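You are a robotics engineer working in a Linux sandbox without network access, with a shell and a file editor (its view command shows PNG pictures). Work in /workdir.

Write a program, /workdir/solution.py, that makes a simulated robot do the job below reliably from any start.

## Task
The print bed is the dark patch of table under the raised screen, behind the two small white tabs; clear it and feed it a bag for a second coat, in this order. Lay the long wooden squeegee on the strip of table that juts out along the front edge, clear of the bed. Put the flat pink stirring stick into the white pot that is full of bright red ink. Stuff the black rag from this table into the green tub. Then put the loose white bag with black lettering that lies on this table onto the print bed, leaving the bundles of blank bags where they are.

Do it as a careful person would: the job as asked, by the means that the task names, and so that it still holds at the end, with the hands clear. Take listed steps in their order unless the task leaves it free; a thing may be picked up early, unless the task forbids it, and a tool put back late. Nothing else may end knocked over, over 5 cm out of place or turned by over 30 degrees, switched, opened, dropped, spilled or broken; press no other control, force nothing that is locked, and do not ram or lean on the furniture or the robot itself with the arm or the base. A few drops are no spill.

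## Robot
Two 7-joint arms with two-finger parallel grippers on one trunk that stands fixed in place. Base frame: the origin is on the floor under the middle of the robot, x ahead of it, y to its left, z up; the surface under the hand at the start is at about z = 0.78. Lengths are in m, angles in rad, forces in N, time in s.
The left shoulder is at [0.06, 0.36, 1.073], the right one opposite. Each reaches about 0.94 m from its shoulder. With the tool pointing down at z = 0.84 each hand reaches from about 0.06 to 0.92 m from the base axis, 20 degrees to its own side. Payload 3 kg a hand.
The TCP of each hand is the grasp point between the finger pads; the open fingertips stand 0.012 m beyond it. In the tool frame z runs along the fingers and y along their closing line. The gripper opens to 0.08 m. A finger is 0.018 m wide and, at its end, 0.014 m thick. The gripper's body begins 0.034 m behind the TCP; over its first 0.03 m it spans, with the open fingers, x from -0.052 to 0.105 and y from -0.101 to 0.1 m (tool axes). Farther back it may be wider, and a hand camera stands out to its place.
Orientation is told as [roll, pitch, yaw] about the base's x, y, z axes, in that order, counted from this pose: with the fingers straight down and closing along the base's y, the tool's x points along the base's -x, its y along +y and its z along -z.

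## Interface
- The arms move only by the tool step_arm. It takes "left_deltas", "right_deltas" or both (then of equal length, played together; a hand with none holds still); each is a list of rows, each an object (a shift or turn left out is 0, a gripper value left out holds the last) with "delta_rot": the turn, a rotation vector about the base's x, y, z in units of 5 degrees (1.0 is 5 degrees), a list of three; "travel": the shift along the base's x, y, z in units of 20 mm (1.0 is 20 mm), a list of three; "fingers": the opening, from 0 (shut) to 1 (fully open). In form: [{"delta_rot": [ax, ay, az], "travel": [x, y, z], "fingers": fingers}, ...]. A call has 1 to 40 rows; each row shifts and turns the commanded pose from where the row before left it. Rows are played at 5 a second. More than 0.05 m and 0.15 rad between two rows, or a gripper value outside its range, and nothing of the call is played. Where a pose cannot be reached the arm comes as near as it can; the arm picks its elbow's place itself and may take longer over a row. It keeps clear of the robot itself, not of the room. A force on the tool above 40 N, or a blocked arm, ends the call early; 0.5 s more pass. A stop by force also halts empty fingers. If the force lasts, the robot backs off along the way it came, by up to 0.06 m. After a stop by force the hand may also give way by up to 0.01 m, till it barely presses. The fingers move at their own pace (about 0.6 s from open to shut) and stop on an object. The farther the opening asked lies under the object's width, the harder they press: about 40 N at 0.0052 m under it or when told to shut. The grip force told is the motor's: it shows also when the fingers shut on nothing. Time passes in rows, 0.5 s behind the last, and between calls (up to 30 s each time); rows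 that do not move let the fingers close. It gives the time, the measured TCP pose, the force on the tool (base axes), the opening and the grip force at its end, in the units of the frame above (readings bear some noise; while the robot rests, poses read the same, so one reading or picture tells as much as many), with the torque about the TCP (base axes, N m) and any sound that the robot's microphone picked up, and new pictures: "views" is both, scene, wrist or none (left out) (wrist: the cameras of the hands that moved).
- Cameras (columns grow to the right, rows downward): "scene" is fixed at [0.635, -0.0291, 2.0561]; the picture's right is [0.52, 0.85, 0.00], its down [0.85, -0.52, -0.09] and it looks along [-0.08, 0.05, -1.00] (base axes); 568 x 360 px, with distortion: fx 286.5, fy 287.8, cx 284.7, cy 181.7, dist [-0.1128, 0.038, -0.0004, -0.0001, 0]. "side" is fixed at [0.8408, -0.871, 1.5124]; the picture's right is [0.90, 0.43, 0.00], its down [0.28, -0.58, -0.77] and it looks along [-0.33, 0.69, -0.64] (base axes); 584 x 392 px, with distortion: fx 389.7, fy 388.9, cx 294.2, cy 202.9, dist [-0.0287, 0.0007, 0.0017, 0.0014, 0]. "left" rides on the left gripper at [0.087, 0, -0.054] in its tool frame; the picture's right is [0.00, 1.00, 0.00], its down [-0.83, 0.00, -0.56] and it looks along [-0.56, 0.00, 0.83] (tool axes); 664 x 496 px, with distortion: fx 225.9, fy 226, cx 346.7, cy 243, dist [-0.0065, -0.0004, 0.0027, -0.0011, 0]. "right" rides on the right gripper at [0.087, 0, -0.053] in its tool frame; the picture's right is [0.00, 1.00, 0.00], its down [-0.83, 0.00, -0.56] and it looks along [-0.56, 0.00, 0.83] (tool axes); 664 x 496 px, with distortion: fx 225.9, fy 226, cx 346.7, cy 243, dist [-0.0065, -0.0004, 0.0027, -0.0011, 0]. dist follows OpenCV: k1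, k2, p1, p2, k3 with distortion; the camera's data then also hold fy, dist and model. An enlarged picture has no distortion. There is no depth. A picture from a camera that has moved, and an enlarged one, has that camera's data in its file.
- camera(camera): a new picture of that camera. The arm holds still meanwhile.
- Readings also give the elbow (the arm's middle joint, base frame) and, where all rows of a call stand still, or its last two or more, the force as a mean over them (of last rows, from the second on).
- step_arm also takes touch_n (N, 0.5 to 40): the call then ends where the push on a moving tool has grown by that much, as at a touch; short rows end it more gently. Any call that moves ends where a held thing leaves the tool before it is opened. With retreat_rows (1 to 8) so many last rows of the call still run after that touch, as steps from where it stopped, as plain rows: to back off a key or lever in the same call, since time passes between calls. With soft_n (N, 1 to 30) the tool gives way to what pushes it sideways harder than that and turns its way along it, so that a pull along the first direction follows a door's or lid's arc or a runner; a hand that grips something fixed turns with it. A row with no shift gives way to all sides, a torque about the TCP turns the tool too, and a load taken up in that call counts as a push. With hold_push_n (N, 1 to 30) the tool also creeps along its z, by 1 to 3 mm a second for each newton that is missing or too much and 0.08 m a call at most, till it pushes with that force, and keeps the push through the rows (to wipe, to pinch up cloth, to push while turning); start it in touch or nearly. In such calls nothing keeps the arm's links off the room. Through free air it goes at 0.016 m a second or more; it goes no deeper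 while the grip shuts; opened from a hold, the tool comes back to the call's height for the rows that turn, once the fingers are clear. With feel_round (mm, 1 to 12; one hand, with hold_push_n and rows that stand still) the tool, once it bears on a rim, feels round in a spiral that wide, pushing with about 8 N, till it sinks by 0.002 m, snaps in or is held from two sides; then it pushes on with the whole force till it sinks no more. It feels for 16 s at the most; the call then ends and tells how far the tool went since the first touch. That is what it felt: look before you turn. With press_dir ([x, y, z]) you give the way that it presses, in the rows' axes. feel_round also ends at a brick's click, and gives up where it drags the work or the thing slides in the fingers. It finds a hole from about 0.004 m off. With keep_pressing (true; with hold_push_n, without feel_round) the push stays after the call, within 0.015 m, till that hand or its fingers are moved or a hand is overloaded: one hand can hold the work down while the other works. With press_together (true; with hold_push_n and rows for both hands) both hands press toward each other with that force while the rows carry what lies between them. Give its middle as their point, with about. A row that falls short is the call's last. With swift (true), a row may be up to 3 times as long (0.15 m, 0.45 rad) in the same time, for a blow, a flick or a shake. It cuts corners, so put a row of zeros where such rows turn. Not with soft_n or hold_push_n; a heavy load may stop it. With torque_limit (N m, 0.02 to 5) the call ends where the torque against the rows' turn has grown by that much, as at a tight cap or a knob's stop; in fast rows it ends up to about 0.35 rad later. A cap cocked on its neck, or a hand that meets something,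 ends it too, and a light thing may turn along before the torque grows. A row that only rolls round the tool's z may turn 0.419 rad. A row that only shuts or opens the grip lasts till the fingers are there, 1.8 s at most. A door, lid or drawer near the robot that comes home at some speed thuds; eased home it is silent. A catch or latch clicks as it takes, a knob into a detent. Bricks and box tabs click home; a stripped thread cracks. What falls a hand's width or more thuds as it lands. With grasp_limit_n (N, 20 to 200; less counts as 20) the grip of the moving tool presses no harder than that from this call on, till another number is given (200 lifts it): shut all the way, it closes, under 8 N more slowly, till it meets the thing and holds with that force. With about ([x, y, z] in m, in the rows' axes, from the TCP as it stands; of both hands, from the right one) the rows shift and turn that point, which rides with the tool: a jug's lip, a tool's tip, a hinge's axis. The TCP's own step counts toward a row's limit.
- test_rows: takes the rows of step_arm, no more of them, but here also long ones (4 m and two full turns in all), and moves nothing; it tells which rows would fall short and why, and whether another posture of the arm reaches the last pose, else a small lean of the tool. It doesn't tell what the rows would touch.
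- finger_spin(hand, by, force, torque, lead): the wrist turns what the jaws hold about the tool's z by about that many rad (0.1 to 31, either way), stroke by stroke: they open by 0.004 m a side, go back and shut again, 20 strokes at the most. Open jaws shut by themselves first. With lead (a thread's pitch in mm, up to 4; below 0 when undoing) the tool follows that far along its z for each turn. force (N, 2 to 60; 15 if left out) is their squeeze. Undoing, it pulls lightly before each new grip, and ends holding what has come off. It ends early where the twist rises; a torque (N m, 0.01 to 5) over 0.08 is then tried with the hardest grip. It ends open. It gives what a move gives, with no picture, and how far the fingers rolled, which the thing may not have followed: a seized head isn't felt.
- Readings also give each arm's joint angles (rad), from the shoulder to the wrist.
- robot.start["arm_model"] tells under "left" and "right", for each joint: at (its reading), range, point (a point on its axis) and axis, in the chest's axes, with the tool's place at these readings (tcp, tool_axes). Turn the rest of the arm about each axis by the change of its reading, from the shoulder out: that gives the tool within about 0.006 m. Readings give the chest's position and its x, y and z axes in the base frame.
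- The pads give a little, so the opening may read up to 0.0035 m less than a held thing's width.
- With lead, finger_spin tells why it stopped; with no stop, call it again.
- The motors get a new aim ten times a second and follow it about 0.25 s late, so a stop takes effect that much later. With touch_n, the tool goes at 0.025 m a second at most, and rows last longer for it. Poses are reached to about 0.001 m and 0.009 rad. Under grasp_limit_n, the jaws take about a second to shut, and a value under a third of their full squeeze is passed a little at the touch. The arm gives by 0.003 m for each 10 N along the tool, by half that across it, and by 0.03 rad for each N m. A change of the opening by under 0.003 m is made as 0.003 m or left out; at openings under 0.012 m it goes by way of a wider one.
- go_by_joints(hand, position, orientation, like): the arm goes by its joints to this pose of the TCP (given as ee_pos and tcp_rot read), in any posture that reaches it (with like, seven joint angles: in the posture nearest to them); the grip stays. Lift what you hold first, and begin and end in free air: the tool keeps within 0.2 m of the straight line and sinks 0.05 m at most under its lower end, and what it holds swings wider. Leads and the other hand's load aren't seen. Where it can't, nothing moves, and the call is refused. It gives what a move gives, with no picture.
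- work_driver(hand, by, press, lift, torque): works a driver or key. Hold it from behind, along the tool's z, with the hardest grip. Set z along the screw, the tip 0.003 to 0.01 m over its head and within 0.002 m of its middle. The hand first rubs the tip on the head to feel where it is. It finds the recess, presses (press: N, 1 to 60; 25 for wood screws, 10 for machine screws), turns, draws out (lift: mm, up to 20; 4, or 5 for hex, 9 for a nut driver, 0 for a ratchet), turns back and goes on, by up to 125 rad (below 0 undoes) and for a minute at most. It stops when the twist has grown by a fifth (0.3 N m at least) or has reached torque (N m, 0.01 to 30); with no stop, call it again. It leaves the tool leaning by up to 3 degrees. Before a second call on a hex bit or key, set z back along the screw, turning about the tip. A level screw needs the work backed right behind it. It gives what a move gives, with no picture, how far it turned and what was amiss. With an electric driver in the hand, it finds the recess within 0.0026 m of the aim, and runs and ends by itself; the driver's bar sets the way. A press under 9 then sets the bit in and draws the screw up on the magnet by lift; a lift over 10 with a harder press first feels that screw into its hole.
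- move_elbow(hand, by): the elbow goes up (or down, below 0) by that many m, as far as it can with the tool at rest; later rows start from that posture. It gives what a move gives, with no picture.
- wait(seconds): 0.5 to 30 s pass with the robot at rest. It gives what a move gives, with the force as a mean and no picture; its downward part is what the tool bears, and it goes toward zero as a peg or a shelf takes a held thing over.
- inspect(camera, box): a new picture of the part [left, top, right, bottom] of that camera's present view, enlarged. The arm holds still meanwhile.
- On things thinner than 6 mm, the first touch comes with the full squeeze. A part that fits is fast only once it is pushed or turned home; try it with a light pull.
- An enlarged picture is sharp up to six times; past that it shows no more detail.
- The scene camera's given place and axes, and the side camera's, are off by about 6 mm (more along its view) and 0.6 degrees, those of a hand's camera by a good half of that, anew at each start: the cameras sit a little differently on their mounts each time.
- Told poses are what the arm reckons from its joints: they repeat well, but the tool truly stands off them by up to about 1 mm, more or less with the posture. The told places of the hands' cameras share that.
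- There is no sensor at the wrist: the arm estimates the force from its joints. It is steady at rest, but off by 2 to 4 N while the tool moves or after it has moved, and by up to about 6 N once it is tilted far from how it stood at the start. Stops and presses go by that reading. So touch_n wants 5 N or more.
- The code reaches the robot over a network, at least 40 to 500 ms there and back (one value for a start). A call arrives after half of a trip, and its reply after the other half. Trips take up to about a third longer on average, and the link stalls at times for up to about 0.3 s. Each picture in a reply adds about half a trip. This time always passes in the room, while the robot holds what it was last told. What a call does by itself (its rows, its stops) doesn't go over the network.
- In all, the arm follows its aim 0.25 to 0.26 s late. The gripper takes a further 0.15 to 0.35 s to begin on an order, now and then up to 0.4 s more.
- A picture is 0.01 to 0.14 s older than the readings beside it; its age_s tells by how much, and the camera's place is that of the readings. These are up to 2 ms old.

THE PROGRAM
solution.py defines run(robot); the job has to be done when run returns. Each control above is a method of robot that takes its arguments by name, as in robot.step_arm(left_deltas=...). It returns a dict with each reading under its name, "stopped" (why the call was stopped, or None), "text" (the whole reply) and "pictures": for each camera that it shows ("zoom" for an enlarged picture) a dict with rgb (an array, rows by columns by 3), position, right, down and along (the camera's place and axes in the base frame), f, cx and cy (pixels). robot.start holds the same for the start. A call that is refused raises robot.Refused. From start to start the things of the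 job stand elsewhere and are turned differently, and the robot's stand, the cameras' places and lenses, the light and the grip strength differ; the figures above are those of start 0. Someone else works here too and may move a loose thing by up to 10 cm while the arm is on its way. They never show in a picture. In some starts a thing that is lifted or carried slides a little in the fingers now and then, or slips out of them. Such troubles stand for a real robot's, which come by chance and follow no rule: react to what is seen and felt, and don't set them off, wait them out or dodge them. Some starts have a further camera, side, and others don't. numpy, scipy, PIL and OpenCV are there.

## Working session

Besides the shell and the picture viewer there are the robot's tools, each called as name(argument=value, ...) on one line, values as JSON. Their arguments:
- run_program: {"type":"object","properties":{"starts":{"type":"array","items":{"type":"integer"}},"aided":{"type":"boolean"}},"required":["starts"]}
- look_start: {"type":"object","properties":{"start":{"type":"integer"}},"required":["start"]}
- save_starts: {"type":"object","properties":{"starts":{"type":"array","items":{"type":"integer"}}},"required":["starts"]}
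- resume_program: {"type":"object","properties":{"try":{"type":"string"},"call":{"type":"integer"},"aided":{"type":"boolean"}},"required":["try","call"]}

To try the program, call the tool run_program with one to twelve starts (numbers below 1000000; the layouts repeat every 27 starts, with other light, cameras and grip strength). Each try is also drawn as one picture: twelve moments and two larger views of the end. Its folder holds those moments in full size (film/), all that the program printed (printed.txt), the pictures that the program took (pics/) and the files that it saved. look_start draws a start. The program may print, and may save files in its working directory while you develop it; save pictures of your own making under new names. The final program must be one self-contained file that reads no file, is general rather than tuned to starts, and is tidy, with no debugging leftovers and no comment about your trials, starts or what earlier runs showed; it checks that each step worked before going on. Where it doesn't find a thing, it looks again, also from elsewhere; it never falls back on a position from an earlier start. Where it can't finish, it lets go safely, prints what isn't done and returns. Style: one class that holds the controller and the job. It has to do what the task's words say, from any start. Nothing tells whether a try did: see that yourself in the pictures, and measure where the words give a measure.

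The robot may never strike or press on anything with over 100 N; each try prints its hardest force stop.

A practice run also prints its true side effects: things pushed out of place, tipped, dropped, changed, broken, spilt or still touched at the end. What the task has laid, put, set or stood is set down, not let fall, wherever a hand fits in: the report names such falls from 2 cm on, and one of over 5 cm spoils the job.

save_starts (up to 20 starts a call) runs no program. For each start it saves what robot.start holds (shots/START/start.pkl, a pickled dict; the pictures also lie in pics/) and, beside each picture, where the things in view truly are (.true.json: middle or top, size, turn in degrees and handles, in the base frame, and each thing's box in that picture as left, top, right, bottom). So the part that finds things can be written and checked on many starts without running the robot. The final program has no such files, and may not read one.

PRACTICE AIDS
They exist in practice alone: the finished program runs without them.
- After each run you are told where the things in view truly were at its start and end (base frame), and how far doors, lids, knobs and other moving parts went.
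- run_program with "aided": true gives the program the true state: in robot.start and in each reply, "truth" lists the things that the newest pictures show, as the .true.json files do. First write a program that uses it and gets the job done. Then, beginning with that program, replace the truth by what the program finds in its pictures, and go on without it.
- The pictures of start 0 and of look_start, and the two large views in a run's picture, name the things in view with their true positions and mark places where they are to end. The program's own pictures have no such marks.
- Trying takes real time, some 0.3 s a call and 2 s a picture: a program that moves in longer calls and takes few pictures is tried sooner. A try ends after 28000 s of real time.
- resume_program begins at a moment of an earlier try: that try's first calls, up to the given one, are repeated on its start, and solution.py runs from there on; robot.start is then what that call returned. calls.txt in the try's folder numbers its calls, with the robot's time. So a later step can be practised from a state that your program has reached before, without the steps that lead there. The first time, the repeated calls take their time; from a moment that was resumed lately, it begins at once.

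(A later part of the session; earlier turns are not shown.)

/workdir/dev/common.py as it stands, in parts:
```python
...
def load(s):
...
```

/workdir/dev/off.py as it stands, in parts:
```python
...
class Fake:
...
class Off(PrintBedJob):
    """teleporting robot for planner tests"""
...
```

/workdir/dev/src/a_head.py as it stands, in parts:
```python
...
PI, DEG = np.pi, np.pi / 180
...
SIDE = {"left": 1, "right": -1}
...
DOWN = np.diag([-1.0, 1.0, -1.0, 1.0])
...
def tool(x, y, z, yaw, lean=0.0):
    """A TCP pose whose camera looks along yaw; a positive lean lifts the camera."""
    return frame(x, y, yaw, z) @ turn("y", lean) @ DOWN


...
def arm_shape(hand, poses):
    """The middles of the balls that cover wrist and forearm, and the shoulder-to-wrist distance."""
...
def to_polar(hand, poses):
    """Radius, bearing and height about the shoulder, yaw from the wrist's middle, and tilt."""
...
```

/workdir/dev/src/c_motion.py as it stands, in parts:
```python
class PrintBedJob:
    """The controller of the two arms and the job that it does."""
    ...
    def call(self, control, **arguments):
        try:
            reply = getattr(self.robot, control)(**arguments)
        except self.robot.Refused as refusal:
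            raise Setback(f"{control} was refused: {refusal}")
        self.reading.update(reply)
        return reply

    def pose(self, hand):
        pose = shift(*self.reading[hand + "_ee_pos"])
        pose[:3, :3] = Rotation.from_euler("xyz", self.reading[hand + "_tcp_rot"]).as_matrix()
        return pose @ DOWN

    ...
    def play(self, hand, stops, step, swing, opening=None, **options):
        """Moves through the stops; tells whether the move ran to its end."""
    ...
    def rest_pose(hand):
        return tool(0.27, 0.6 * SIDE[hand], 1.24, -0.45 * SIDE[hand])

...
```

View /workdir/runs/017_start21/film.png

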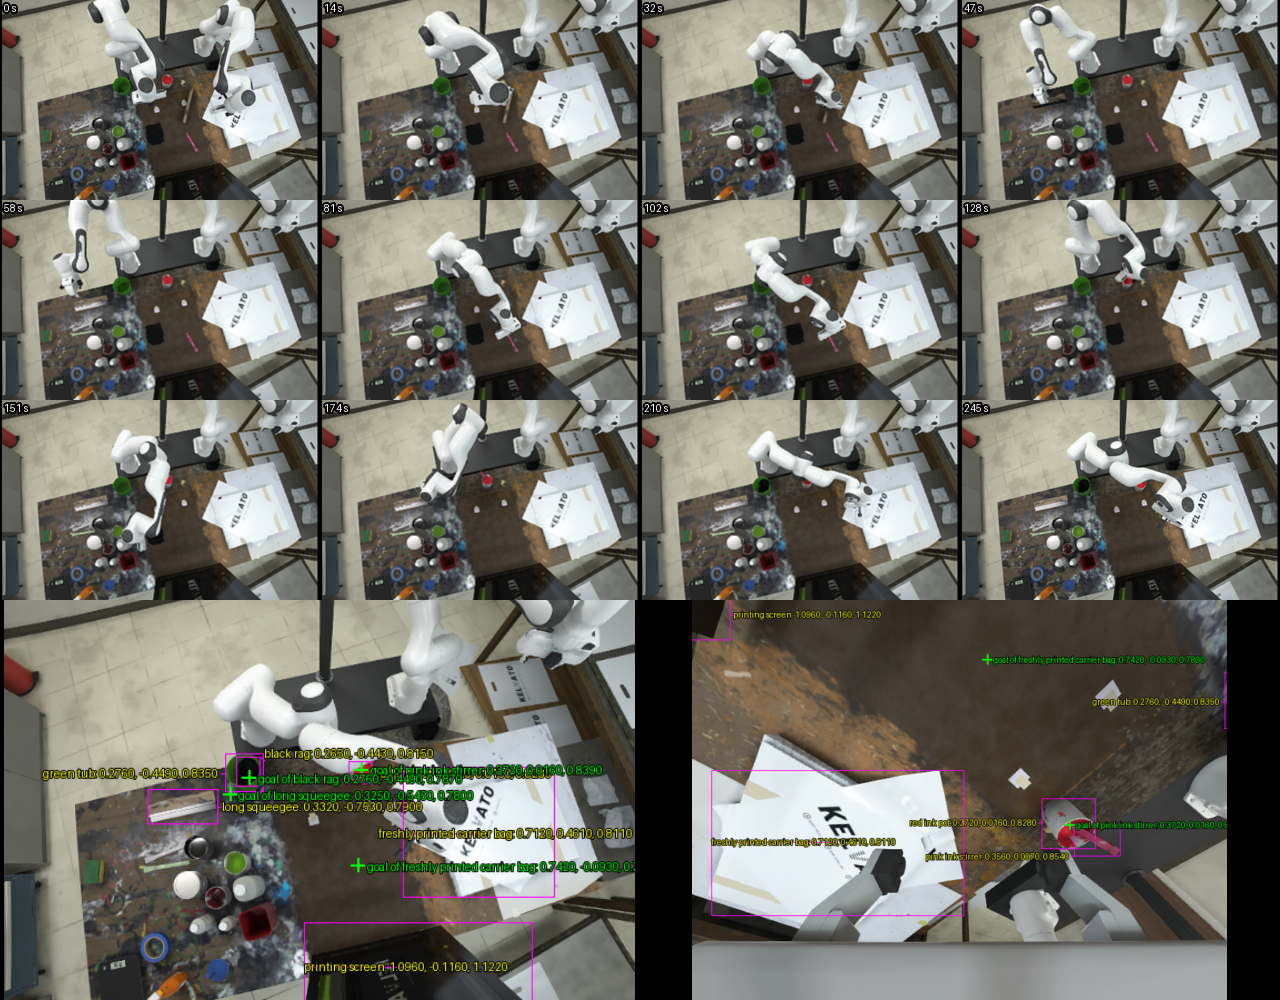

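```bash
cd /workdir/dev && cat kin.py; cat > j1.py <<'EOF'
from off import *
for run in sys.argv[1:]:
    print(run)
    for i,l in enumerate(json.load(open(f'/workdir/runs/{run}/log.json'))):
        h=l['cam']
        if h not in SIDE: continue
        j=Off(Fake(l['reading'])); p=j.pose(h); r=l['reading']
        b,span=arm_shape(h,p); el=2*b[4]-b[2]
        print(i+1,h[0],l['what'].split('/')[-4:-2],np.round(to_polar(h,p),2),'span %.3f'%span,'q',r[h+'_joint angles'],'elbow',np.round(r[h+'_elbow'],2),'model',np.round(el,2))
EOF
python j1.py 017_start21 017_start10 | cut -c1-220; python -c "
from common import *
d,T=load(0); print(d['arm_model'])"
```

```text
import numpy as np
from scipy.spatial.transform import Rotation as Rot
DOWN = np.diag([-1.0, 1.0, -1.0])
def rot(axis, a):
    axis=np.asarray(axis,float); return Rot.from_rotvec(axis/np.linalg.norm(axis)*a).as_matrix()
def RZ(a): return rot([0,0,1],a)
def skew(a): return np.array([[0,-a[2],a[1]],[a[2],0,-a[0]],[-a[1],a[0],0.]])
class Arm:
    def __init__(s,m,chest):
        s.q0=np.array(m['at']); s.lo,s.hi=np.array(m['range']).T
        s.pt=np.array(m['point'])+chest; s.ax=np.array(m['axis']); s.ax/=np.linalg.norm(s.ax,axis=1)[:,None]
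        s.K=np.array([skew(a) for a in s.ax]); s.K2=s.K@s.K
        s.tcp=np.array(m['tcp'])+chest; s.R=Rot.from_matrix(np.array(m['tool_axes']).T).as_matrix()
    def fk(s,q):
        d=(q-s.q0)[:,None,None]
        Rs=np.eye(3)+np.sin(d)*s.K+(1-np.cos(d))*s.K2
        R=np.eye(3);t=np.zeros(3);P=np.empty((7,3));A=np.empty((7,3))
        for i in range(7):
            P[i]=R@s.pt[i]+t;A[i]=R@s.ax[i]
            R=R@Rs[i]; t=P[i]-R@s.pt[i]
        return R@s.tcp+t,R@s.R,P,A
    def ik(s,q,p,R,it=30):
        q=q.copy()
        for k in range(it):
            x,Q,P,A=s.fk(q)
            E=R@Q.T
            e=np.r_[p-x,0.3*Rot.from_matrix(E).as_rotvec()]
            if np.linalg.norm(e)<5e-4: break
            J=np.vstack([np.cross(A,x-P).T,0.3*A.T])
            Jp=J.T@np.linalg.inv(J@J.T+1e-4*np.eye(6))
            n=np.zeros(7); n[2]=-0.1*q[2]
            dq=Jp@e+(np.eye(7)-Jp@J)@n
            dq*=min(1,0.3/np.abs(dq).max())
            q=np.clip(q+dq,s.lo,s.hi)
        return q,np.linalg.norm(e)
017_start21
2 l ['take_stock'] [ 0.32  0.85  0.17 -0.51  0.    0.  ] span 0.440 q [-0.232, -0.826, -0.384, 2.292, -0.283, 1.635, -0.969] elbow [-0.12  0.35  1.34] model [-0.04  0.25  1.36]
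3 r ['take_stock'] [ 0.32 -0.85  0.17  0.52  0.   -0.  ] span 0.440 q [-0.136, -0.859, -0.442, 2.286, -0.326, 1.658, -0.915] elbow [-0.13 -0.37  1.34] model [-0.04 -0.24  1.36]
4 r ['take_stock', 'take_stock'] [ 0.52  0.41  0.21 -1.19 -0.    0.25] span 0.647 q [0.236, 0.098, 0.145, 1.372, 0.079, 1.906, 0.4] elbow [ 0.17 -0.32  1.38] model [ 0.16 -0.32  1.38]
5 r ['approach', 'look_over'] [ 0.62  0.55  0.02 -2.38  0.34  0.2 ] span 0.578 q [0.305, 0.223, 0.152, 1.737, 0.386, 1.241, 1.358] elbow [ 0.2  -0.3   1.36] model [ 0.2  -0.3   1.36]
6 r ['approach', 'approach'] [ 0.63  0.67 -0.15 -1.98 -0.   -0.  ] span 0.541 q [0.52, 0.407, 0.166, 1.909, -0.094, 0.827, 1.255] elbow [ 0.23 -0.25  1.33] model [ 0.22 -0.24  1.33]
8 r ['lay_squeegee', 'look_over'] [ 0.4  -0.95  0.02  2.25 -0.35 -0.2 ] span 0.296 q [-0.387, -0.792, -0.541, 2.74, -0.651, 0.799, -2.56] elbow [-0.12 -0.33  1.34] model [-0.02 -0.25  1.37]
9 r ['approach', 'look_over'] [ 0.79  0.43 -0.12  2.19  0.11 -0.38] span 0.627 q [0.567, 0.693, -0.161, 1.497, 0.054, 0.567, -2.983] elbow [ 0.29 -0.23  1.26] model [ 0.3  -0.25  1.27]
10 r ['approach', 'approach'] [ 0.79  0.44 -0.23  2.18  0.13 -0.51] span 0.618 q [0.599, 0.88, -0.183, 1.545, 0.052, 0.218, -2.929] elbow [ 0.31 -0.21  1.21] model [ 0.33 -0.23  1.21]
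11 r ['pot_stick', 'look_over'] [ 0.35  0.49  0.22 -0.83 -0.26  0.54] span 0.596 q [-0.075, -0.209, 0.478, 1.662, 0.063, 2.264, -0.058] elbow [ 0.07 -0.32  1.4 ] model [ 0.08 -0.35  1.4 ]
12 r ['pot_stick', 'seek'] [ 0.53  0.41  0.21 -1.19  0.    0.24] span 0.649 q [-0.077, 0.117, 0.49, 1.363, 0.047, 1.899, 0.428] elbow [ 0.17 -0.33  1.38] model [ 0.17 -0.32  1.38]
13 r ['approach', 'look_over'] [ 0.79  0.44 -0.12  2.14  0.09 -0.39] span 0.630 q [-0.04, 0.819, 0.651, 1.429, -0.805, 0.735, -2.482] elbow [ 0.34 -0.32  1.24] model [ 0.3  -0.24  1.26]
14 r ['approach', 'approach'] [ 0.79  0.44 -0.23  2.13  0.11 -0.51] span 0.622 q [0.056, 0.963, 0.471, 1.436, -1.066, 0.449, -2.218] elbow [ 0.36 -0.31  1.19] model [ 0.33 -0.23  1.21]
15 r ['lower_into_pot', 'look_over'] [ 0.39  0.85 -0.03  2.03 -0.33  0.57] span 0.484 q [-0.445, -0.073, 1.192, 2.136, 0.197, 1.684, -2.985] elbow [ 0.1  -0.29  1.39] model [ 0.11 -0.31  1.39]
16 r ['pot_stick'] [ 0.34  0.85 -0.13  2.02 -0.32  0.55] span 0.395 q [-0.494, -0.105, 1.265, 2.452, 0.229, 1.354, -3.046] elbow [ 0.09 -0.29  1.39] model [ 0.11 -0.31  1.39]
17 r [] [ 0.38  0.82 -0.08  2.05 -0.32  0.54] span 0.441 q [-0.496, -0.075, 1.237, 2.293, 0.183, 1.499, -3.014] elbow [ 0.1  -0.29  1.39] model [ 0.12 -0.31  1.39]
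18 r ['approach', 'look_over'] [ 0.64  0.   -0.12 -2.42  0.2  -0.01] span 0.553 q [-2.133, -1.035, 1.733, 1.77, 1.227, 1.44, 0.951] elbow [ 0.28 -0.17  1.22] model [ 0.25 -0.37  1.34]
19 r ['approach', 'approach'] [ 0.65  0.12 -0.21 -2.54  0.    0.  ] span 0.559 q [-2.016, -1.216, 1.831, 1.744, 1.25, 1.271, 1.115] elbow [ 0.26 -0.12  1.16] model [ 0.3  -0.33  1.3 ]
20 r ['over_tub', 'look_over'] [ 0.29 -0.46 -0.01 -0.59  0.18  0.68] span 0.412 q [-1.616, -0.709, 1.084, 2.389, 0.244, 1.787, -0.625] elbow [ 0.14 -0.19  1.34] model [ 0.05 -0.35  1.4 ]
21 r ['rag_is_in_tub', 'look_over'] [ 0.31 -0.36 -0.01 -0.69  0.06  0.2 ] span 0.334 q [-1.347, -0.97, 0.845, 2.618, 0.557, 1.515, -0.675] elbow [ 0.07 -0.12  1.3 ] model [-0.05 -0.32  1.38]
22 r ['approach', 'look_over'] [ 0.89  0.9  -0.05  2.34  0.46 -0.37] span 0.703 q [0.517, 1.159, 0.874, 0.829, -0.97, 0.831, -2.82] elbow [ 0.3  -0.15  1.15] model [ 0.25 -0.12  1.18]
23 r ['approach', 'look_over'] [ 0.85  0.86 -0.05  1.85  0.21 -0.57] span 0.677 q [0.494, 0.951, 0.721, 1.087, -1.129, 0.915, -2.1] elbow [ 0.29 -0.17  1.21] model [ 0.23 -0.13  1.23]
24 r ['approach', 'approach'] [ 0.81  0.83 -0.12  1.35 -0.04 -0.2 ] span 0.706 q [0.553, 1.11, 0.716, 0.81, -0.838, 1.326, -1.861] elbow [ 0.3  -0.15  1.16] model [ 0.26 -0.12  1.18]
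017_start10
2 l ['take_stock'] [ 0.32  0.86  0.17 -0.52 -0.    0.  ] span 0.440 q [-0.129, -0.852, -0.461, 2.286, -0.339, 1.649, -0.92] elbow [-0.13  0.37  1.34] model [-0.04  0.25  1.36]
3 r ['take_stock'] [ 0.32 -0.84  0.17  0.51  0.    0.  ] span 0.438 q [-0.042, -0.906, -0.468, 2.29, -0.367, 1.693, -0.843] elbow [-0.14 -0.39  1.33] model [-0.04 -0.24  1.36]
4 l ['take_stock', 'take_stock'] [ 0.57 -0.15  0.21  1.69 -0.16  0.18] span 0.665 q [0.112, 0.194, -0.049, 1.264, 0.19, 1.848, 0.859] elbow [0.2  0.35 1.37] model [0.2  0.35 1.37]
5 l ['approach', 'look_over'] [ 0.66 -0.18 -0.05 -0.19  0.37  0.17] span 0.648 q [0.175, 0.559, 0.126, 1.37, -0.365, 1.503, -0.792] elbow [0.29 0.31 1.3 ] model [0.29 0.29 1.3 ]
6 l ['approach', 'approach'] [ 0.63 -0.08 -0.15 -1.34  0.   -0.  ] span 0.540 q [-0.23, 0.419, 0.325, 1.916, -0.173, 0.833, -2.021] elbow [0.26 0.38 1.33] model [0.26 0.34 1.33]
8 l ['lay_squeegee', 'look_over'] [ 0.73 -0.7  -0.05 -1.04  0.12 -0.16] span 0.648 q [0.55, 0.583, 0.264, 1.382, -0.374, 1.178, -1.623] elbow [0.25 0.22 1.29] model [0.24 0.19 1.29]
9 l ['approach', 'look_over'] [ 0.73  0.33 -0.12 -2.24  0.17 -0.36] span 0.574 q [-0.466, 0.536, 0.15, 1.759, -0.244, 0.468, -2.854] elbow [0.27 0.45 1.3 ] model [0.28 0.43 1.31]
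10 l ['approach', 'approach'] [ 0.75  0.32 -0.23 -2.25  0.21 -0.48] span 0.577 q [-0.379, 0.766, 0.024, 1.737, -0.363, 0.126, -2.726] elbow [0.32 0.46 1.24] model [0.32 0.45 1.25]
11 l ['pot_stick', 'look_over'] [ 0.26 -0.07  0.22  0.41  0.26  0.54] span 0.529 q [-0.873, -0.742, 0.679, 1.977, -0.016, 2.196, -0.883] elbow [-0.01  0.2   1.35] model [-0.01  0.38  1.39]
12 l ['pot_stick', 'seek'] [ 0.57 -0.14  0.21  1.7  -0.17  0.17] span 0.666 q [-2.131, -0.538, 1.712, 1.208, 0.686, 2.014, 0.574] elbow [0.22 0.26 1.34] model [0.2  0.35 1.37]
13 l ['approach', 'look_over'] [ 0.74  0.31 -0.12 -2.18  0.19 -0.36] span 0.582 q [-2.768, -0.74, 2.347, 1.688, 0.723, 0.585, -3.374] elbow [0.32 0.32 1.27] model [0.29 0.43 1.3 ]
14 l ['approach', 'approach'] [ 0.75  0.32 -0.23 -2.24  0.18 -0.39] span 0.587 q [-2.834, -0.958, 2.435, 1.62, 1.042, 0.459, -3.63] elbow [0.36 0.32 1.2 ] model [0.32 0.45 1.25]
15 l ['pot_stick', 'look_over'] [ 0.26 -0.06  0.22  0.4   0.26  0.54] span 0.530 q [-1.716, -1.41, 0.742, 1.948, 0.227, 2.285, -1.751] elbow [0.16 0.07 1.18] model [-0.01  0.38  1.39]
16 l ['pot_stick', 'seek'] [ 0.57 -0.14  0.21  1.71 -0.17  0.17] span 0.666 q [-2.375, -1.21, 0.894, 1.138, 1.581, 2.552, 0.33] elbow [0.3  0.21 1.23] model [0.2  0.35 1.37]
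17 l ['approach', 'look_over'] [ 0.73  0.32 -0.12 -2.22  0.18 -0.36] span 0.569 q [-2.447, -1.723, 1.367, 1.693, 1.89, 1.436, -3.644] elbow [0.35 0.22 1.04] model [0.28 0.43 1.31]
18 l ['pot_stick', 'look_over'] [ 0.26 -0.06  0.22  0.39  0.27  0.54] span 0.529 q [-1.784, -1.471, 0.716, 1.943, 0.246, 2.304, -1.838] elbow [0.18 0.07 1.17] model [-0.01  0.38  1.39]
19 l ['pot_stick', 'seek'] [ 0.57 -0.14  0.21  1.7  -0.17  0.18] span 0.667 q [-2.407, -1.239, 0.85, 1.131, 1.639, 2.587, 0.33] elbow [0.31 0.22 1.23] model [0.21 0.35 1.37]
20 l ['approach', 'look_over'] [ 0.74  0.31 -0.12 -2.18  0.2  -0.35] span 0.584 q [-2.456, -1.468, 1.571, 1.614, 1.634, 1.203, -3.608] elbow [0.36 0.23 1.11] model [0.29 0.43 1.3 ]
21 l ['pot_stick', 'look_over'] [ 0.26 -0.06  0.22  0.4   0.26  0.54] span 0.530 q [-1.682, -1.377, 0.754, 1.948, 0.218, 2.279, -1.71] elbow [0.15 0.07 1.19] model [-0.01  0.38  1.39]
22 l ['pot_stick', 'seek'] [ 0.57 -0.14  0.21  1.71 -0.17  0.17] span 0.666 q [-2.358, -1.189, 0.927, 1.134, 1.541, 2.525, 0.332] elbow [0.3  0.21 1.24] model [0.21 0.35 1.37]
23 l ['approach', 'look_over'] [ 0.73  0.32 -0.12 -2.21  0.19 -0.36] span 0.571 q [-2.457, -1.723, 1.365, 1.682, 1.89, 1.433, -3.637] elbow [0.36 0.22 1.04] model [0.28 0.43 1.31]
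24 l ['pot_stick', 'look_over'] [ 0.26 -0.06  0.22  0.4   0.26  0.54] span 0.529 q [-1.792, -1.478, 0.714, 1.943, 0.248, 2.311, -1.843] elbow [0.18 0.07 1.16] model [-0.01  0.38  1.39]
25 l ['pot_stick', 'seek'] [ 0.57 -0.14  0.21  1.7  -0.17  0.17] span 0.667 q [-2.419, -1.248, 0.833, 1.127, 1.669, 2.599, 0.337] elbow [0.31 0.22 1.23] model [0.21 0.35 1.37]
26 l ['approach', 'look_over'] [ 0.73  0.32 -0.12 -2.22  0.19 -0.36] span 0.570 q [-2.445, -1.726, 1.365, 1.691, 1.888, 1.435, -3.643] elbow [0.35 0.22 1.04] model [0.28 0.43 1.31]
{'left': {'at': [0.19792, 0.08919, 0.09111, 1.72753, -0.00803, 1.3261, 0.28885], 'range': [[-2.86234, 2.86234], [-1.72788, 1.72788], [-2.86234, 2.86234], [0.10472, 3.03687], [-2.86234, 2.86234], [-0.57596, 3.12414], [-3.64774, 2.07694]], 'point': [[0.06, 0.36, 0.0], [0.06, 0.36, 0.0], [0.0876, 0.3545, 0.3147], [0.1663, 0.331, 0.3074], [0.5426, 0.2192, 0.2942], [0.5426, 0.2192, 0.2942], [0.6268, 0.1939, 0.1871]], 'axis': [[0.0, 0.0, -1.0], [0.1967, 0.9805, 0.0], [-0.0873, 0.0175, -0.996], [0.2847, 0.9586, -0.0081], [-0.9293, 0.2781, 0.243], [0.2866, 0.9581, -0.0003], [0.0008, 0.0001, 1.0]], 'slides': [False, False, False, False, False, False, False], 'tcp': [0.6267, 0.1939, 0.0871], 'tool_axes': [[-1.0, 0.0017, 0.0008], [0.0017, 1.0, -0.0001], [-0.0008, -0.0001, -1.0]]}, 'right': {'at': [0.0199, -0.61645, 0.085, 2.46109, 0.04904, 1.29364, 0.0754], 'range': [[-2.86234, 2.86234], [-1.72788, 1.72788], [-2.86234, 2.86234], [0.10472, 3.03687], [-2.86234, 2.86234], [-0.57596, 3.12414], [-3.64774, 2.07694]], 'point': [[0.06, -0.36, 0.0], [0.06, -0.36, 0.0], [-0.1227, -0.3636, 0.2578], [-0.0557, -0.3553, 0.3054], [0.3348, -0.3215, 0.2803], [0.3348, -0.3215, 0.2803], [0.4227, -0.3151, 0.1735]], 'axis': [[0.0, 0.0, 1.0], [-0.02, 0.9998, 0.0], [-0.578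, -0.0115, 0.8159], [-0.0892, 0.9948, -0.0491], [0.9596, 0.0726, -0.2718], [-0.076, 0.9971, -0.0019], [0.002, -0.0018, -1.0]], 'slides': [False, False, False, False, False, False, False], 'tcp': [0.4229, -0.3152, 0.0735], 'tool_axes': [[-1.0, -0.0007, -0.002], [-0.0007, 1.0, -0.0018], [0.002, -0.0018, -1.0]]}}
```

```bash
cd /workdir && sed -n 8,50p runs/017_start10/printed.txt | cut -c1-700; grep -m2 "MOVE FAILED.*0.037\|MOVE FAILED.*0.976" runs/017_start21/printed.txt
```

```text
Done: finding the things
  [7 16s] thought 5.0s before test_rows
  [8 16s] plan squeegee left [0.62, -1.34] -> [0.75, 0.62]  1.4s
  [11 26s] note#5 left squeegee   moved 0.004 0 err [0.003, 0.005] -0.5 up
  [13 30s] note#6 left squeegee   moved 0.004 0 err [0.003, 0.002] -0.3 up
  [15 35s] feel short 0.0011 z 0.8458 F [-0.4, -0.3, 1.2]
  [16 37s] take squeegee 0.024 0.8455
  [22 49s] feel short 0.0184 z 0.8375 F [-1.2, 1.1, -1.6]
  [28 59s] note#8 left squeegee   moved 0.009 0 err [0.003, 0.001] -0.4 lying
Done: laying the squeegee on the front strip
  [29 59s] plan stick left [0.75, -2.24] -> [0.21, -2.27]  0.2s
  [32 64s] note#9 left stick   moved 0.003 0 err [0.003, -0.0] -0.3
  [34 66s] note#10 left stick   moved 0.000 1 err [0.003, 0.0] 0.3
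  [37 72s] feel short 0.0069 z 0.7947 F [-2.9, 1.1, 3.4]
  [39 75s] take stick 0.027 0.7949
  [40 76s] STOP stopped in row 3 (left hand): the held thing left the tool; the commanded pose is now the measured one
  [40 76s] MOVE FAILED left 0.001 0.000 goal [0.748, 0.324, -0.218, -2.24, 0.226, -0.476] span 0.575 q [-0.354, 0.747, 0.002, 1.751, -0.342, 0.126, -2.728] t: 76.5 | left_ee_pos: [0.7692, 0.5973, 0.8545] | left_tcp_rot: [-0.002, 0.527, -2.702] | left_force: [-2.1, 0.7, 0.7] | left_torque: [0.08, -0.4, -0.09] | left_width: 0.0 | left_gripper_force: 30.2 | left_joint angles: [-0.354, 0.747, 0.002, 1.751, -0.342, 0.126, -2.728] | left_elbow: [0.318, 0.456, 1.249] | right_ee_pos: [0.2701, -0.5956, 1.2401] | right_tcp_rot: [0.004, 0.0, 0.452] | right_force: [0.1, -1.6, -0.9] | r
putting the stick into the red ink: what the left hand held has slipped out of it
  [45 87s] note#11 left pot   moved 0.005 0 err [0.001, 0.001]
  [45 87s] stick in pot? False
  [47 90s] note#12 left stick   err [-0.002, -0.002] -177.0
  [48 90s] TEST left hand would fall short: row 14 (row 14: joint 1, 7 at its end (1 is at the shoulder); short by 0.011 m and 0.017 rad; another posture of the arm r
  [49 90s] plan stick left [0.74, -2.18] -> [0.22, -2.28]  0.3s
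  [52 98s] note#13 left stick   moved 0.008 3 err [0.005, 0.002] -179.8
  [54 100s] note#14 left stick   moved 0.001 0 err [0.004, 0.002] 180.0
  [56 104s] feel short 0.0205 z 0.8081 F [-1.6, 0.9, 0.2]
  [59 108s] take stick 0.0801 0.8094
putting the stick into the red ink: the fingers did not get hold of the stick
  [64 119s] note#15 left pot   moved 0.000 0 err [0.001, 0.001]
  [64 119s] stick in pot? False
  [66 122s] note#16 left stick   err [-0.0, 0.001] 1.2
  [67 122s] TEST left hand would fall short: row 14, 15 (row 14: joint 1, 7 at its end (1 is at the shoulder); short by 0.051 m and 0.017 rad; another posture of the a
  [68 122s] plan stick left [0.74, -2.22] -> [0.22, -2.28]  0.2s
  [71 130s] note#17 left stick   moved 0.005 1 err [0.005, 0.002] 0.3
  [72 133s] MOVE FAILED left 0.087 0.038 goal [0.748, 0.322, -0.227, -2.237, 0.186, -0.395] span 0.586 q [-2.447, -1.719, 1.421, 1.674, 1.895, 1.381, -3.644] t: 132.8 | left_ee_pos: [0.7577, 0.5884, 0.9312] | left_tcp_rot: [-0.007, 0.403, -2.686] | left_force: [-1.5, 1.0, 1.1] | left_torque: [0.11, -0.28, -0.21] | left_width: 0.05 | left_gripper_force: 0.0 | left_joint angles: [-2.447, -1.719, 1.421, 1.674, 1.895, 1.381, -3.644] | left_elbow: [0.3539, 0.2218, 1.0381] | left hand out of reach, approached as far as the arm can: row 1 (row 1: joint 2, 7 at its end (1 is at
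putting the stick into the red ink: the left hand did not get where it was to go
  [77 143s] note#18 left pot   moved 0.000 0 err [0.001, 0.001]
  [77 143s] stick in pot? False
  [79 147s] note#19 left stick   err [-0.001, -0.001] -177.0
  [80 147s] plan stick left [0.74, -2.18] -> [0.22, -2.28]  0.3s
  [83 154s] note#20 left stick   moved 0.004 3 err [0.003, 0.001] -179.7
  [84 157s] MOVE FAILED left 0.014 0.022 goal [0.745, 0.321, -0.227, -2.235, 0.224, -0.473] span 0.574 q [-2.854, -0.894, 2.499, 1.677, 1.012, 0.332, -3.636] t: 156.7 | left_ee_pos: [0.7682, 0.5937, 0.8596] | left_tcp_rot: [-0.011, 0.506, -2.695] | left_force: [-2.2, 0.9, 0.2] | left_torque: [0.06, -0.56, -0.17] | left_width: 0.05 | left_gripper_force: 0.0 | left_joint angles: [-2.854, -0.894, 2.499, 1.677, 1.012, 0.332, -3.636] | left_elbow: [0.35, 0.325, 1.2189] | left hand out of reach, approached as far as the arm can: row 3 (row 3: joint 1, 7 at its end (1 is at th
putting the stick into the red ink: the left hand did not get where it was to go
  [112 214s] MOVE FAILED right 0.037 0.009 goal [0.815, 0.816, -0.191, 1.365, -0.034, -0.203] span 0.705 q [0.799, 1.585, 1.016, 0.115, -1.206, 1.407, -2.049] t: 214.3 | left_ee_pos: [0.2704, 0.5997, 1.2405] | left_tcp_rot: [0.002, 0.003, -0.45] | left_force: [-0.1, 0.1, 0.8] | left_torque: [0.05, -0.14, 0.14] | left_width: 0.0801 | left_gripper_force: 0.0 | left_joint angles: [-0.232, -0.826, -0.384, 2.292, -0.283, 1.635, -0.969] | left_elbow: [-0.123, 0.3489, 1.3428] | right_ee_pos: [0.6191, 0.2346, 0.8451] | right_tcp_rot: [0.007, 0.206, 2.969] | right_force: [0.6, -2.4, 
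  [114 217s] MOVE FAILED right 0.976 2.510 goal [0.319, -0.852, 0.167, 0.517, 0.0, 0.0] span 0.44 q [0.806, 1.56, 1.183, 0.098, -1.37, 1.454, -2.047] t: 216.8 | left_ee_pos: [0.2704, 0.5997, 1.2405] | left_tcp_rot: [0.002, 0.003, -0.45] | left_force: [0.1, 0.0, 0.2] | left_torque: [0.0, -0.02, 0.08] | left_width: 0.0801 | left_gripper_force: 0.0 | left_joint angles: [-0.232, -0.826, -0.384, 2.292, -0.283, 1.635, -0.969] | left_elbow: [-0.123, 0.3489, 1.3428] | right_ee_pos: [0.6189, 0.2338, 0.8706] | right_tcp_rot: [0.007, 0.206, 2.957] | right_force: [1.9, -2.0, 0.
```

```bash
cd /workdir && grep -n "STOP\|SOUND" runs/017_start*/printed.txt | cut -c1-220; cat dev/src/a_head.py dev/src/b_sight.py dev/src/c_motion.py > solution.py; cat >> solution.py <<'EOF'

def run(robot):
    j=PrintBedJob(robot); h='right'
    def show(tag,r=None):
        print(tag,'t',j.reading['t'],'q',j.reading[h+'_joint angles'],'elbow',j.reading[h+'_elbow'],'pos',j.reading[h+'_ee_pos'],j.reading[h+'_tcp_rot'])
        if r: print('   ',[x for x in r['text'].split('\n') if not x.startswith(('left_','right_','chest','t:'))])
    def nominal(pose):
        r,b,z,yaw,_,_=to_polar(h,pose); q=j.reading[h+'_joint angles']
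        return [-SIDE[h]*b,q[1]*np.cos(q[2]),0,max(q[3],0.9),0,q[5],-PI/4+SIDE[h]*yaw]
    def reset(pose=None):
        pose=j.pose(h) if pose is None else pose
        like=[float(x) for x in nominal(pose)]; print('like',np.round(like,2))
        try: r=j.call('go_by_joints',hand=h,position=pose[:3,3].tolist(),orientation=Rotation.from_matrix((pose@DOWN)[:3,:3]).as_euler('xyz').tolist(),like=like); show('joints',r)
        except Setback as e: print(e)
    show('start')
    reset()
    j.play(h,[tool(0.70,-0.28,0.97,-1.7)],0.045,0.14); show('to rag')
    r=j.call('move_elbow',hand=h,by=0.3); show('elbow',r)
    reset()
    j.play(h,[tool(0.30,-0.45,1.05,0)],0.045,0.14); show('near')
    j.play(h,[tool(0.30,-0.05,1.05,0)],0.045,0.14); show('near left')
    r=j.call('move_elbow',hand=h,by=0.3); show('elbow',r)
    reset()
    j.play(h,[j.rest_pose(h)],0.045,0.14); show('rest')
    reset()
    j.play(h,[tool(0.55,0.15,1.0,1.0)],0.045,0.14); show('far left')
    reset()
EOF
```

```text
runs/017_start10/printed.txt:23:  [40 76s] STOP stopped in row 3 (left hand): the held thing left the tool; the commanded pose is now the measured one
runs/017_start11/printed.txt:21:  [37 83s] STOP stopped in row 9 (left hand): the force on the tool passed its limit at 40 N (the readings are from after the stop); the commanded pose is now the measured one
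runs/017_start21/printed.txt:23:  [40 81s] STOP stopped in row 4 (right hand): the held thing left the tool; the commanded pose is now the measured one
runs/017_start3/printed.txt:103:  [204 413s] STOP stopped in row 10 (right hand): the force on the tool passed its limit at 54 N (the readings are from after the stop); the commanded pose is now the measured on
```

resume_program(try="017_start21", call=74, aided=true)

```text
start 21: the program ran to its end; ended at 181 s after 12 calls; force stops 0; side effects: none; picture: runs/018_start21/film.png
truly, at the start (base frame, m): long squeegee middle [0.551, 0.032, 0.822], turned -29.0 degrees; table front strip top [0.325, -0.545, 0.78], turned -90.0 degrees; pink ink stirrer middle [0.844, -0.008, 0.783], turned 15.0 degrees; red ink pot middle [0.316, -0.081, 0.828], turned -96.0 degrees; black rag middle [0.709, -0.282, 0.789], its own corners [[0.641, -0.334, 0.78], [0.773, -0.339, 0.78], [0.78, -0.217, 0.78], [0.628, -0.218, 0.784]], 72% lying open; green tub middle [0.276, -0.449, 0.835], turned -86.0 degrees; freshly printed carrier bag middle [0.713, 0.463, 0.812], its own corners [[0.742, 0.805, 0.819], [0.391, 0.38, 0.78], [0.681, 0.13, 0.78], [1.033, 0.545, 0.782]], 100% lying open; print bed top [0.742, -0.093, 0.78], turned -90.0 degrees; lid middle [0.727, -0.516, 1.008], turned 4.0 degrees; large thinner bottle middle [0.727, -0.516, 0.896], turned 4.0 degrees; green ink pot middle [0.625, -0.55, 0.828], turned -50.0 degrees
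truly, at the end (base frame, m): long squeegee middle [0.332, -0.753, 0.79], turned 89.0 degrees; table front strip top [0.325, -0.545, 0.78], turned -90.0 degrees; pink ink stirrer middle [0.301, -0.092, 0.854], turned 32.0 degrees; red ink pot middle [0.316, -0.081, 0.828], turned -96.0 degrees; black rag middle [0.709, -0.282, 0.789], its own corners [[0.641, -0.334, 0.78], [0.773, -0.339, 0.78], [0.78, -0.217, 0.78], [0.628, -0.218, 0.784]], 72% lying open; green tub middle [0.276, -0.449, 0.835], turned -86.0 degrees; freshly printed carrier bag middle [0.713, 0.463, 0.812], its own corners [[0.742, 0.805, 0.819], [0.391, 0.38, 0.78], [0.681, 0.13, 0.78], [1.033, 0.545, 0.782]], 100% lying open; print bed top [0.742, -0.093, 0.78], turned -90.0 degrees
truly, parts that move: printing screen turns from 0 (shut) to 100 (open) degrees: 100 at the start, 100 to 100 on the way, 100 at the end
start t 141.8 q [-0.464, -0.258, 1.154, 2.21, 0.279, 1.686, -3.122] elbow [0.051, -0.2709, 1.387] pos [0.3142, -0.0846, 1.0476] [0.005, -0.632, -2.623]
like [ 0.83 -0.1   0.    2.21  0.    1.69 -2.84]
joints t 144.7 q [0.75, -0.101, 0.0, 2.222, 0.131, 1.639, -2.948] elbow [0.0968, -0.3258, 1.396] pos [0.3141, -0.0846, 1.0474] [0.003, -0.628, -2.618]
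    []
to rag t 153.2 q [0.6, 0.45, -0.538, 1.791, 0.271, 0.976, 1.663] elbow [0.2502, -0.2812, 1.327] pos [0.7002, -0.2806, 0.9697] [-0.002, -0.002, -1.711]
elbow t 154.5 q [0.363, 0.405, -0.265, 1.798, 0.122, 0.956, 1.752] elbow [0.2529, -0.3101, 1.3319] pos [0.7, -0.2806, 0.9697] [-0.002, -0.003, -1.705]
    ['right hand out of reach, approached as far as the arm can: row 1']
like [0.12 0.39 0.   1.8  0.   0.96 1.83]
joints t 155.8 q [0.138, 0.393, -0.017, 1.799, 0.003, 0.951, 1.827] elbow [0.255, -0.3341, 1.334] pos [0.7, -0.2808, 0.97] [0.0, -0.003, -1.705]
    []
near t 159.8 q [-0.068, -1.026, -0.274, 2.916, -0.248, 1.241, -0.134] elbow [-0.1699, -0.3661, 1.3049] pos [0.301, -0.4501, 1.0505] [-0.002, -0.004, 0.002]
near left t 162.9 q [0.45, -0.497, 0.442, 2.58, 0.241, 1.035, 0.719] elbow [-0.0319, -0.3651, 1.386] pos [0.2994, -0.049, 1.0505] [-0.002, 0.004, 0.0]
elbow t 164.1 q [0.698, -0.463, 0.202, 2.587, 0.112, 1.014, 0.822] elbow [-0.0031, -0.3908, 1.392] pos [0.2998, -0.0498, 1.0505] [0.002, 0.005, 0.0]
    ['right hand out of reach, approached as far as the arm can: row 1']
like [ 0.91 -0.45  0.    2.59  0.    1.01  0.91]
joints t 166.1 q [0.871, -0.452, 0.038, 2.588, 0.026, 1.007, 0.892] elbow [0.016, -0.407, 1.393] pos [0.2998, -0.0497, 1.0503] [0.002, 0.005, 0.0]
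    []
rest t 170.2 q [0.356, -1.101, -0.632, 2.25, -0.578, 1.847, -0.593] elbow [-0.1591, -0.493, 1.276] pos [0.2697, -0.6, 1.2408] [0.0, -0.004, 0.452]
like [-0.85 -0.89  0.    2.25  0.    1.85 -1.3 ]
joints t 172.8 q [-0.651, -0.75, -0.131, 2.302, -0.087, 1.583, -1.203] elbow [-0.0701, -0.274, 1.36] pos [0.2701, -0.6005, 1.241] [-0.002, -0.004, 0.452]
    []
far left t 179.1 q [0.379, 0.632, 0.565, 1.443, -0.347, 1.171, -0.003] elbow [0.269, -0.2291, 1.287] pos [0.5495, 0.1506, 1.0] [0.004, 0.002, 0.997]
like [ 0.81  0.53  0.    1.44  0.    1.17 -0.19]
joints t 180.9 q [0.785, 0.559, 0.026, 1.454, -0.012, 1.131, -0.182] elbow [0.226, -0.1902, 1.297] pos [0.5492, 0.1508, 0.9998] [0.003, 0.002, 0.995]
    []
```

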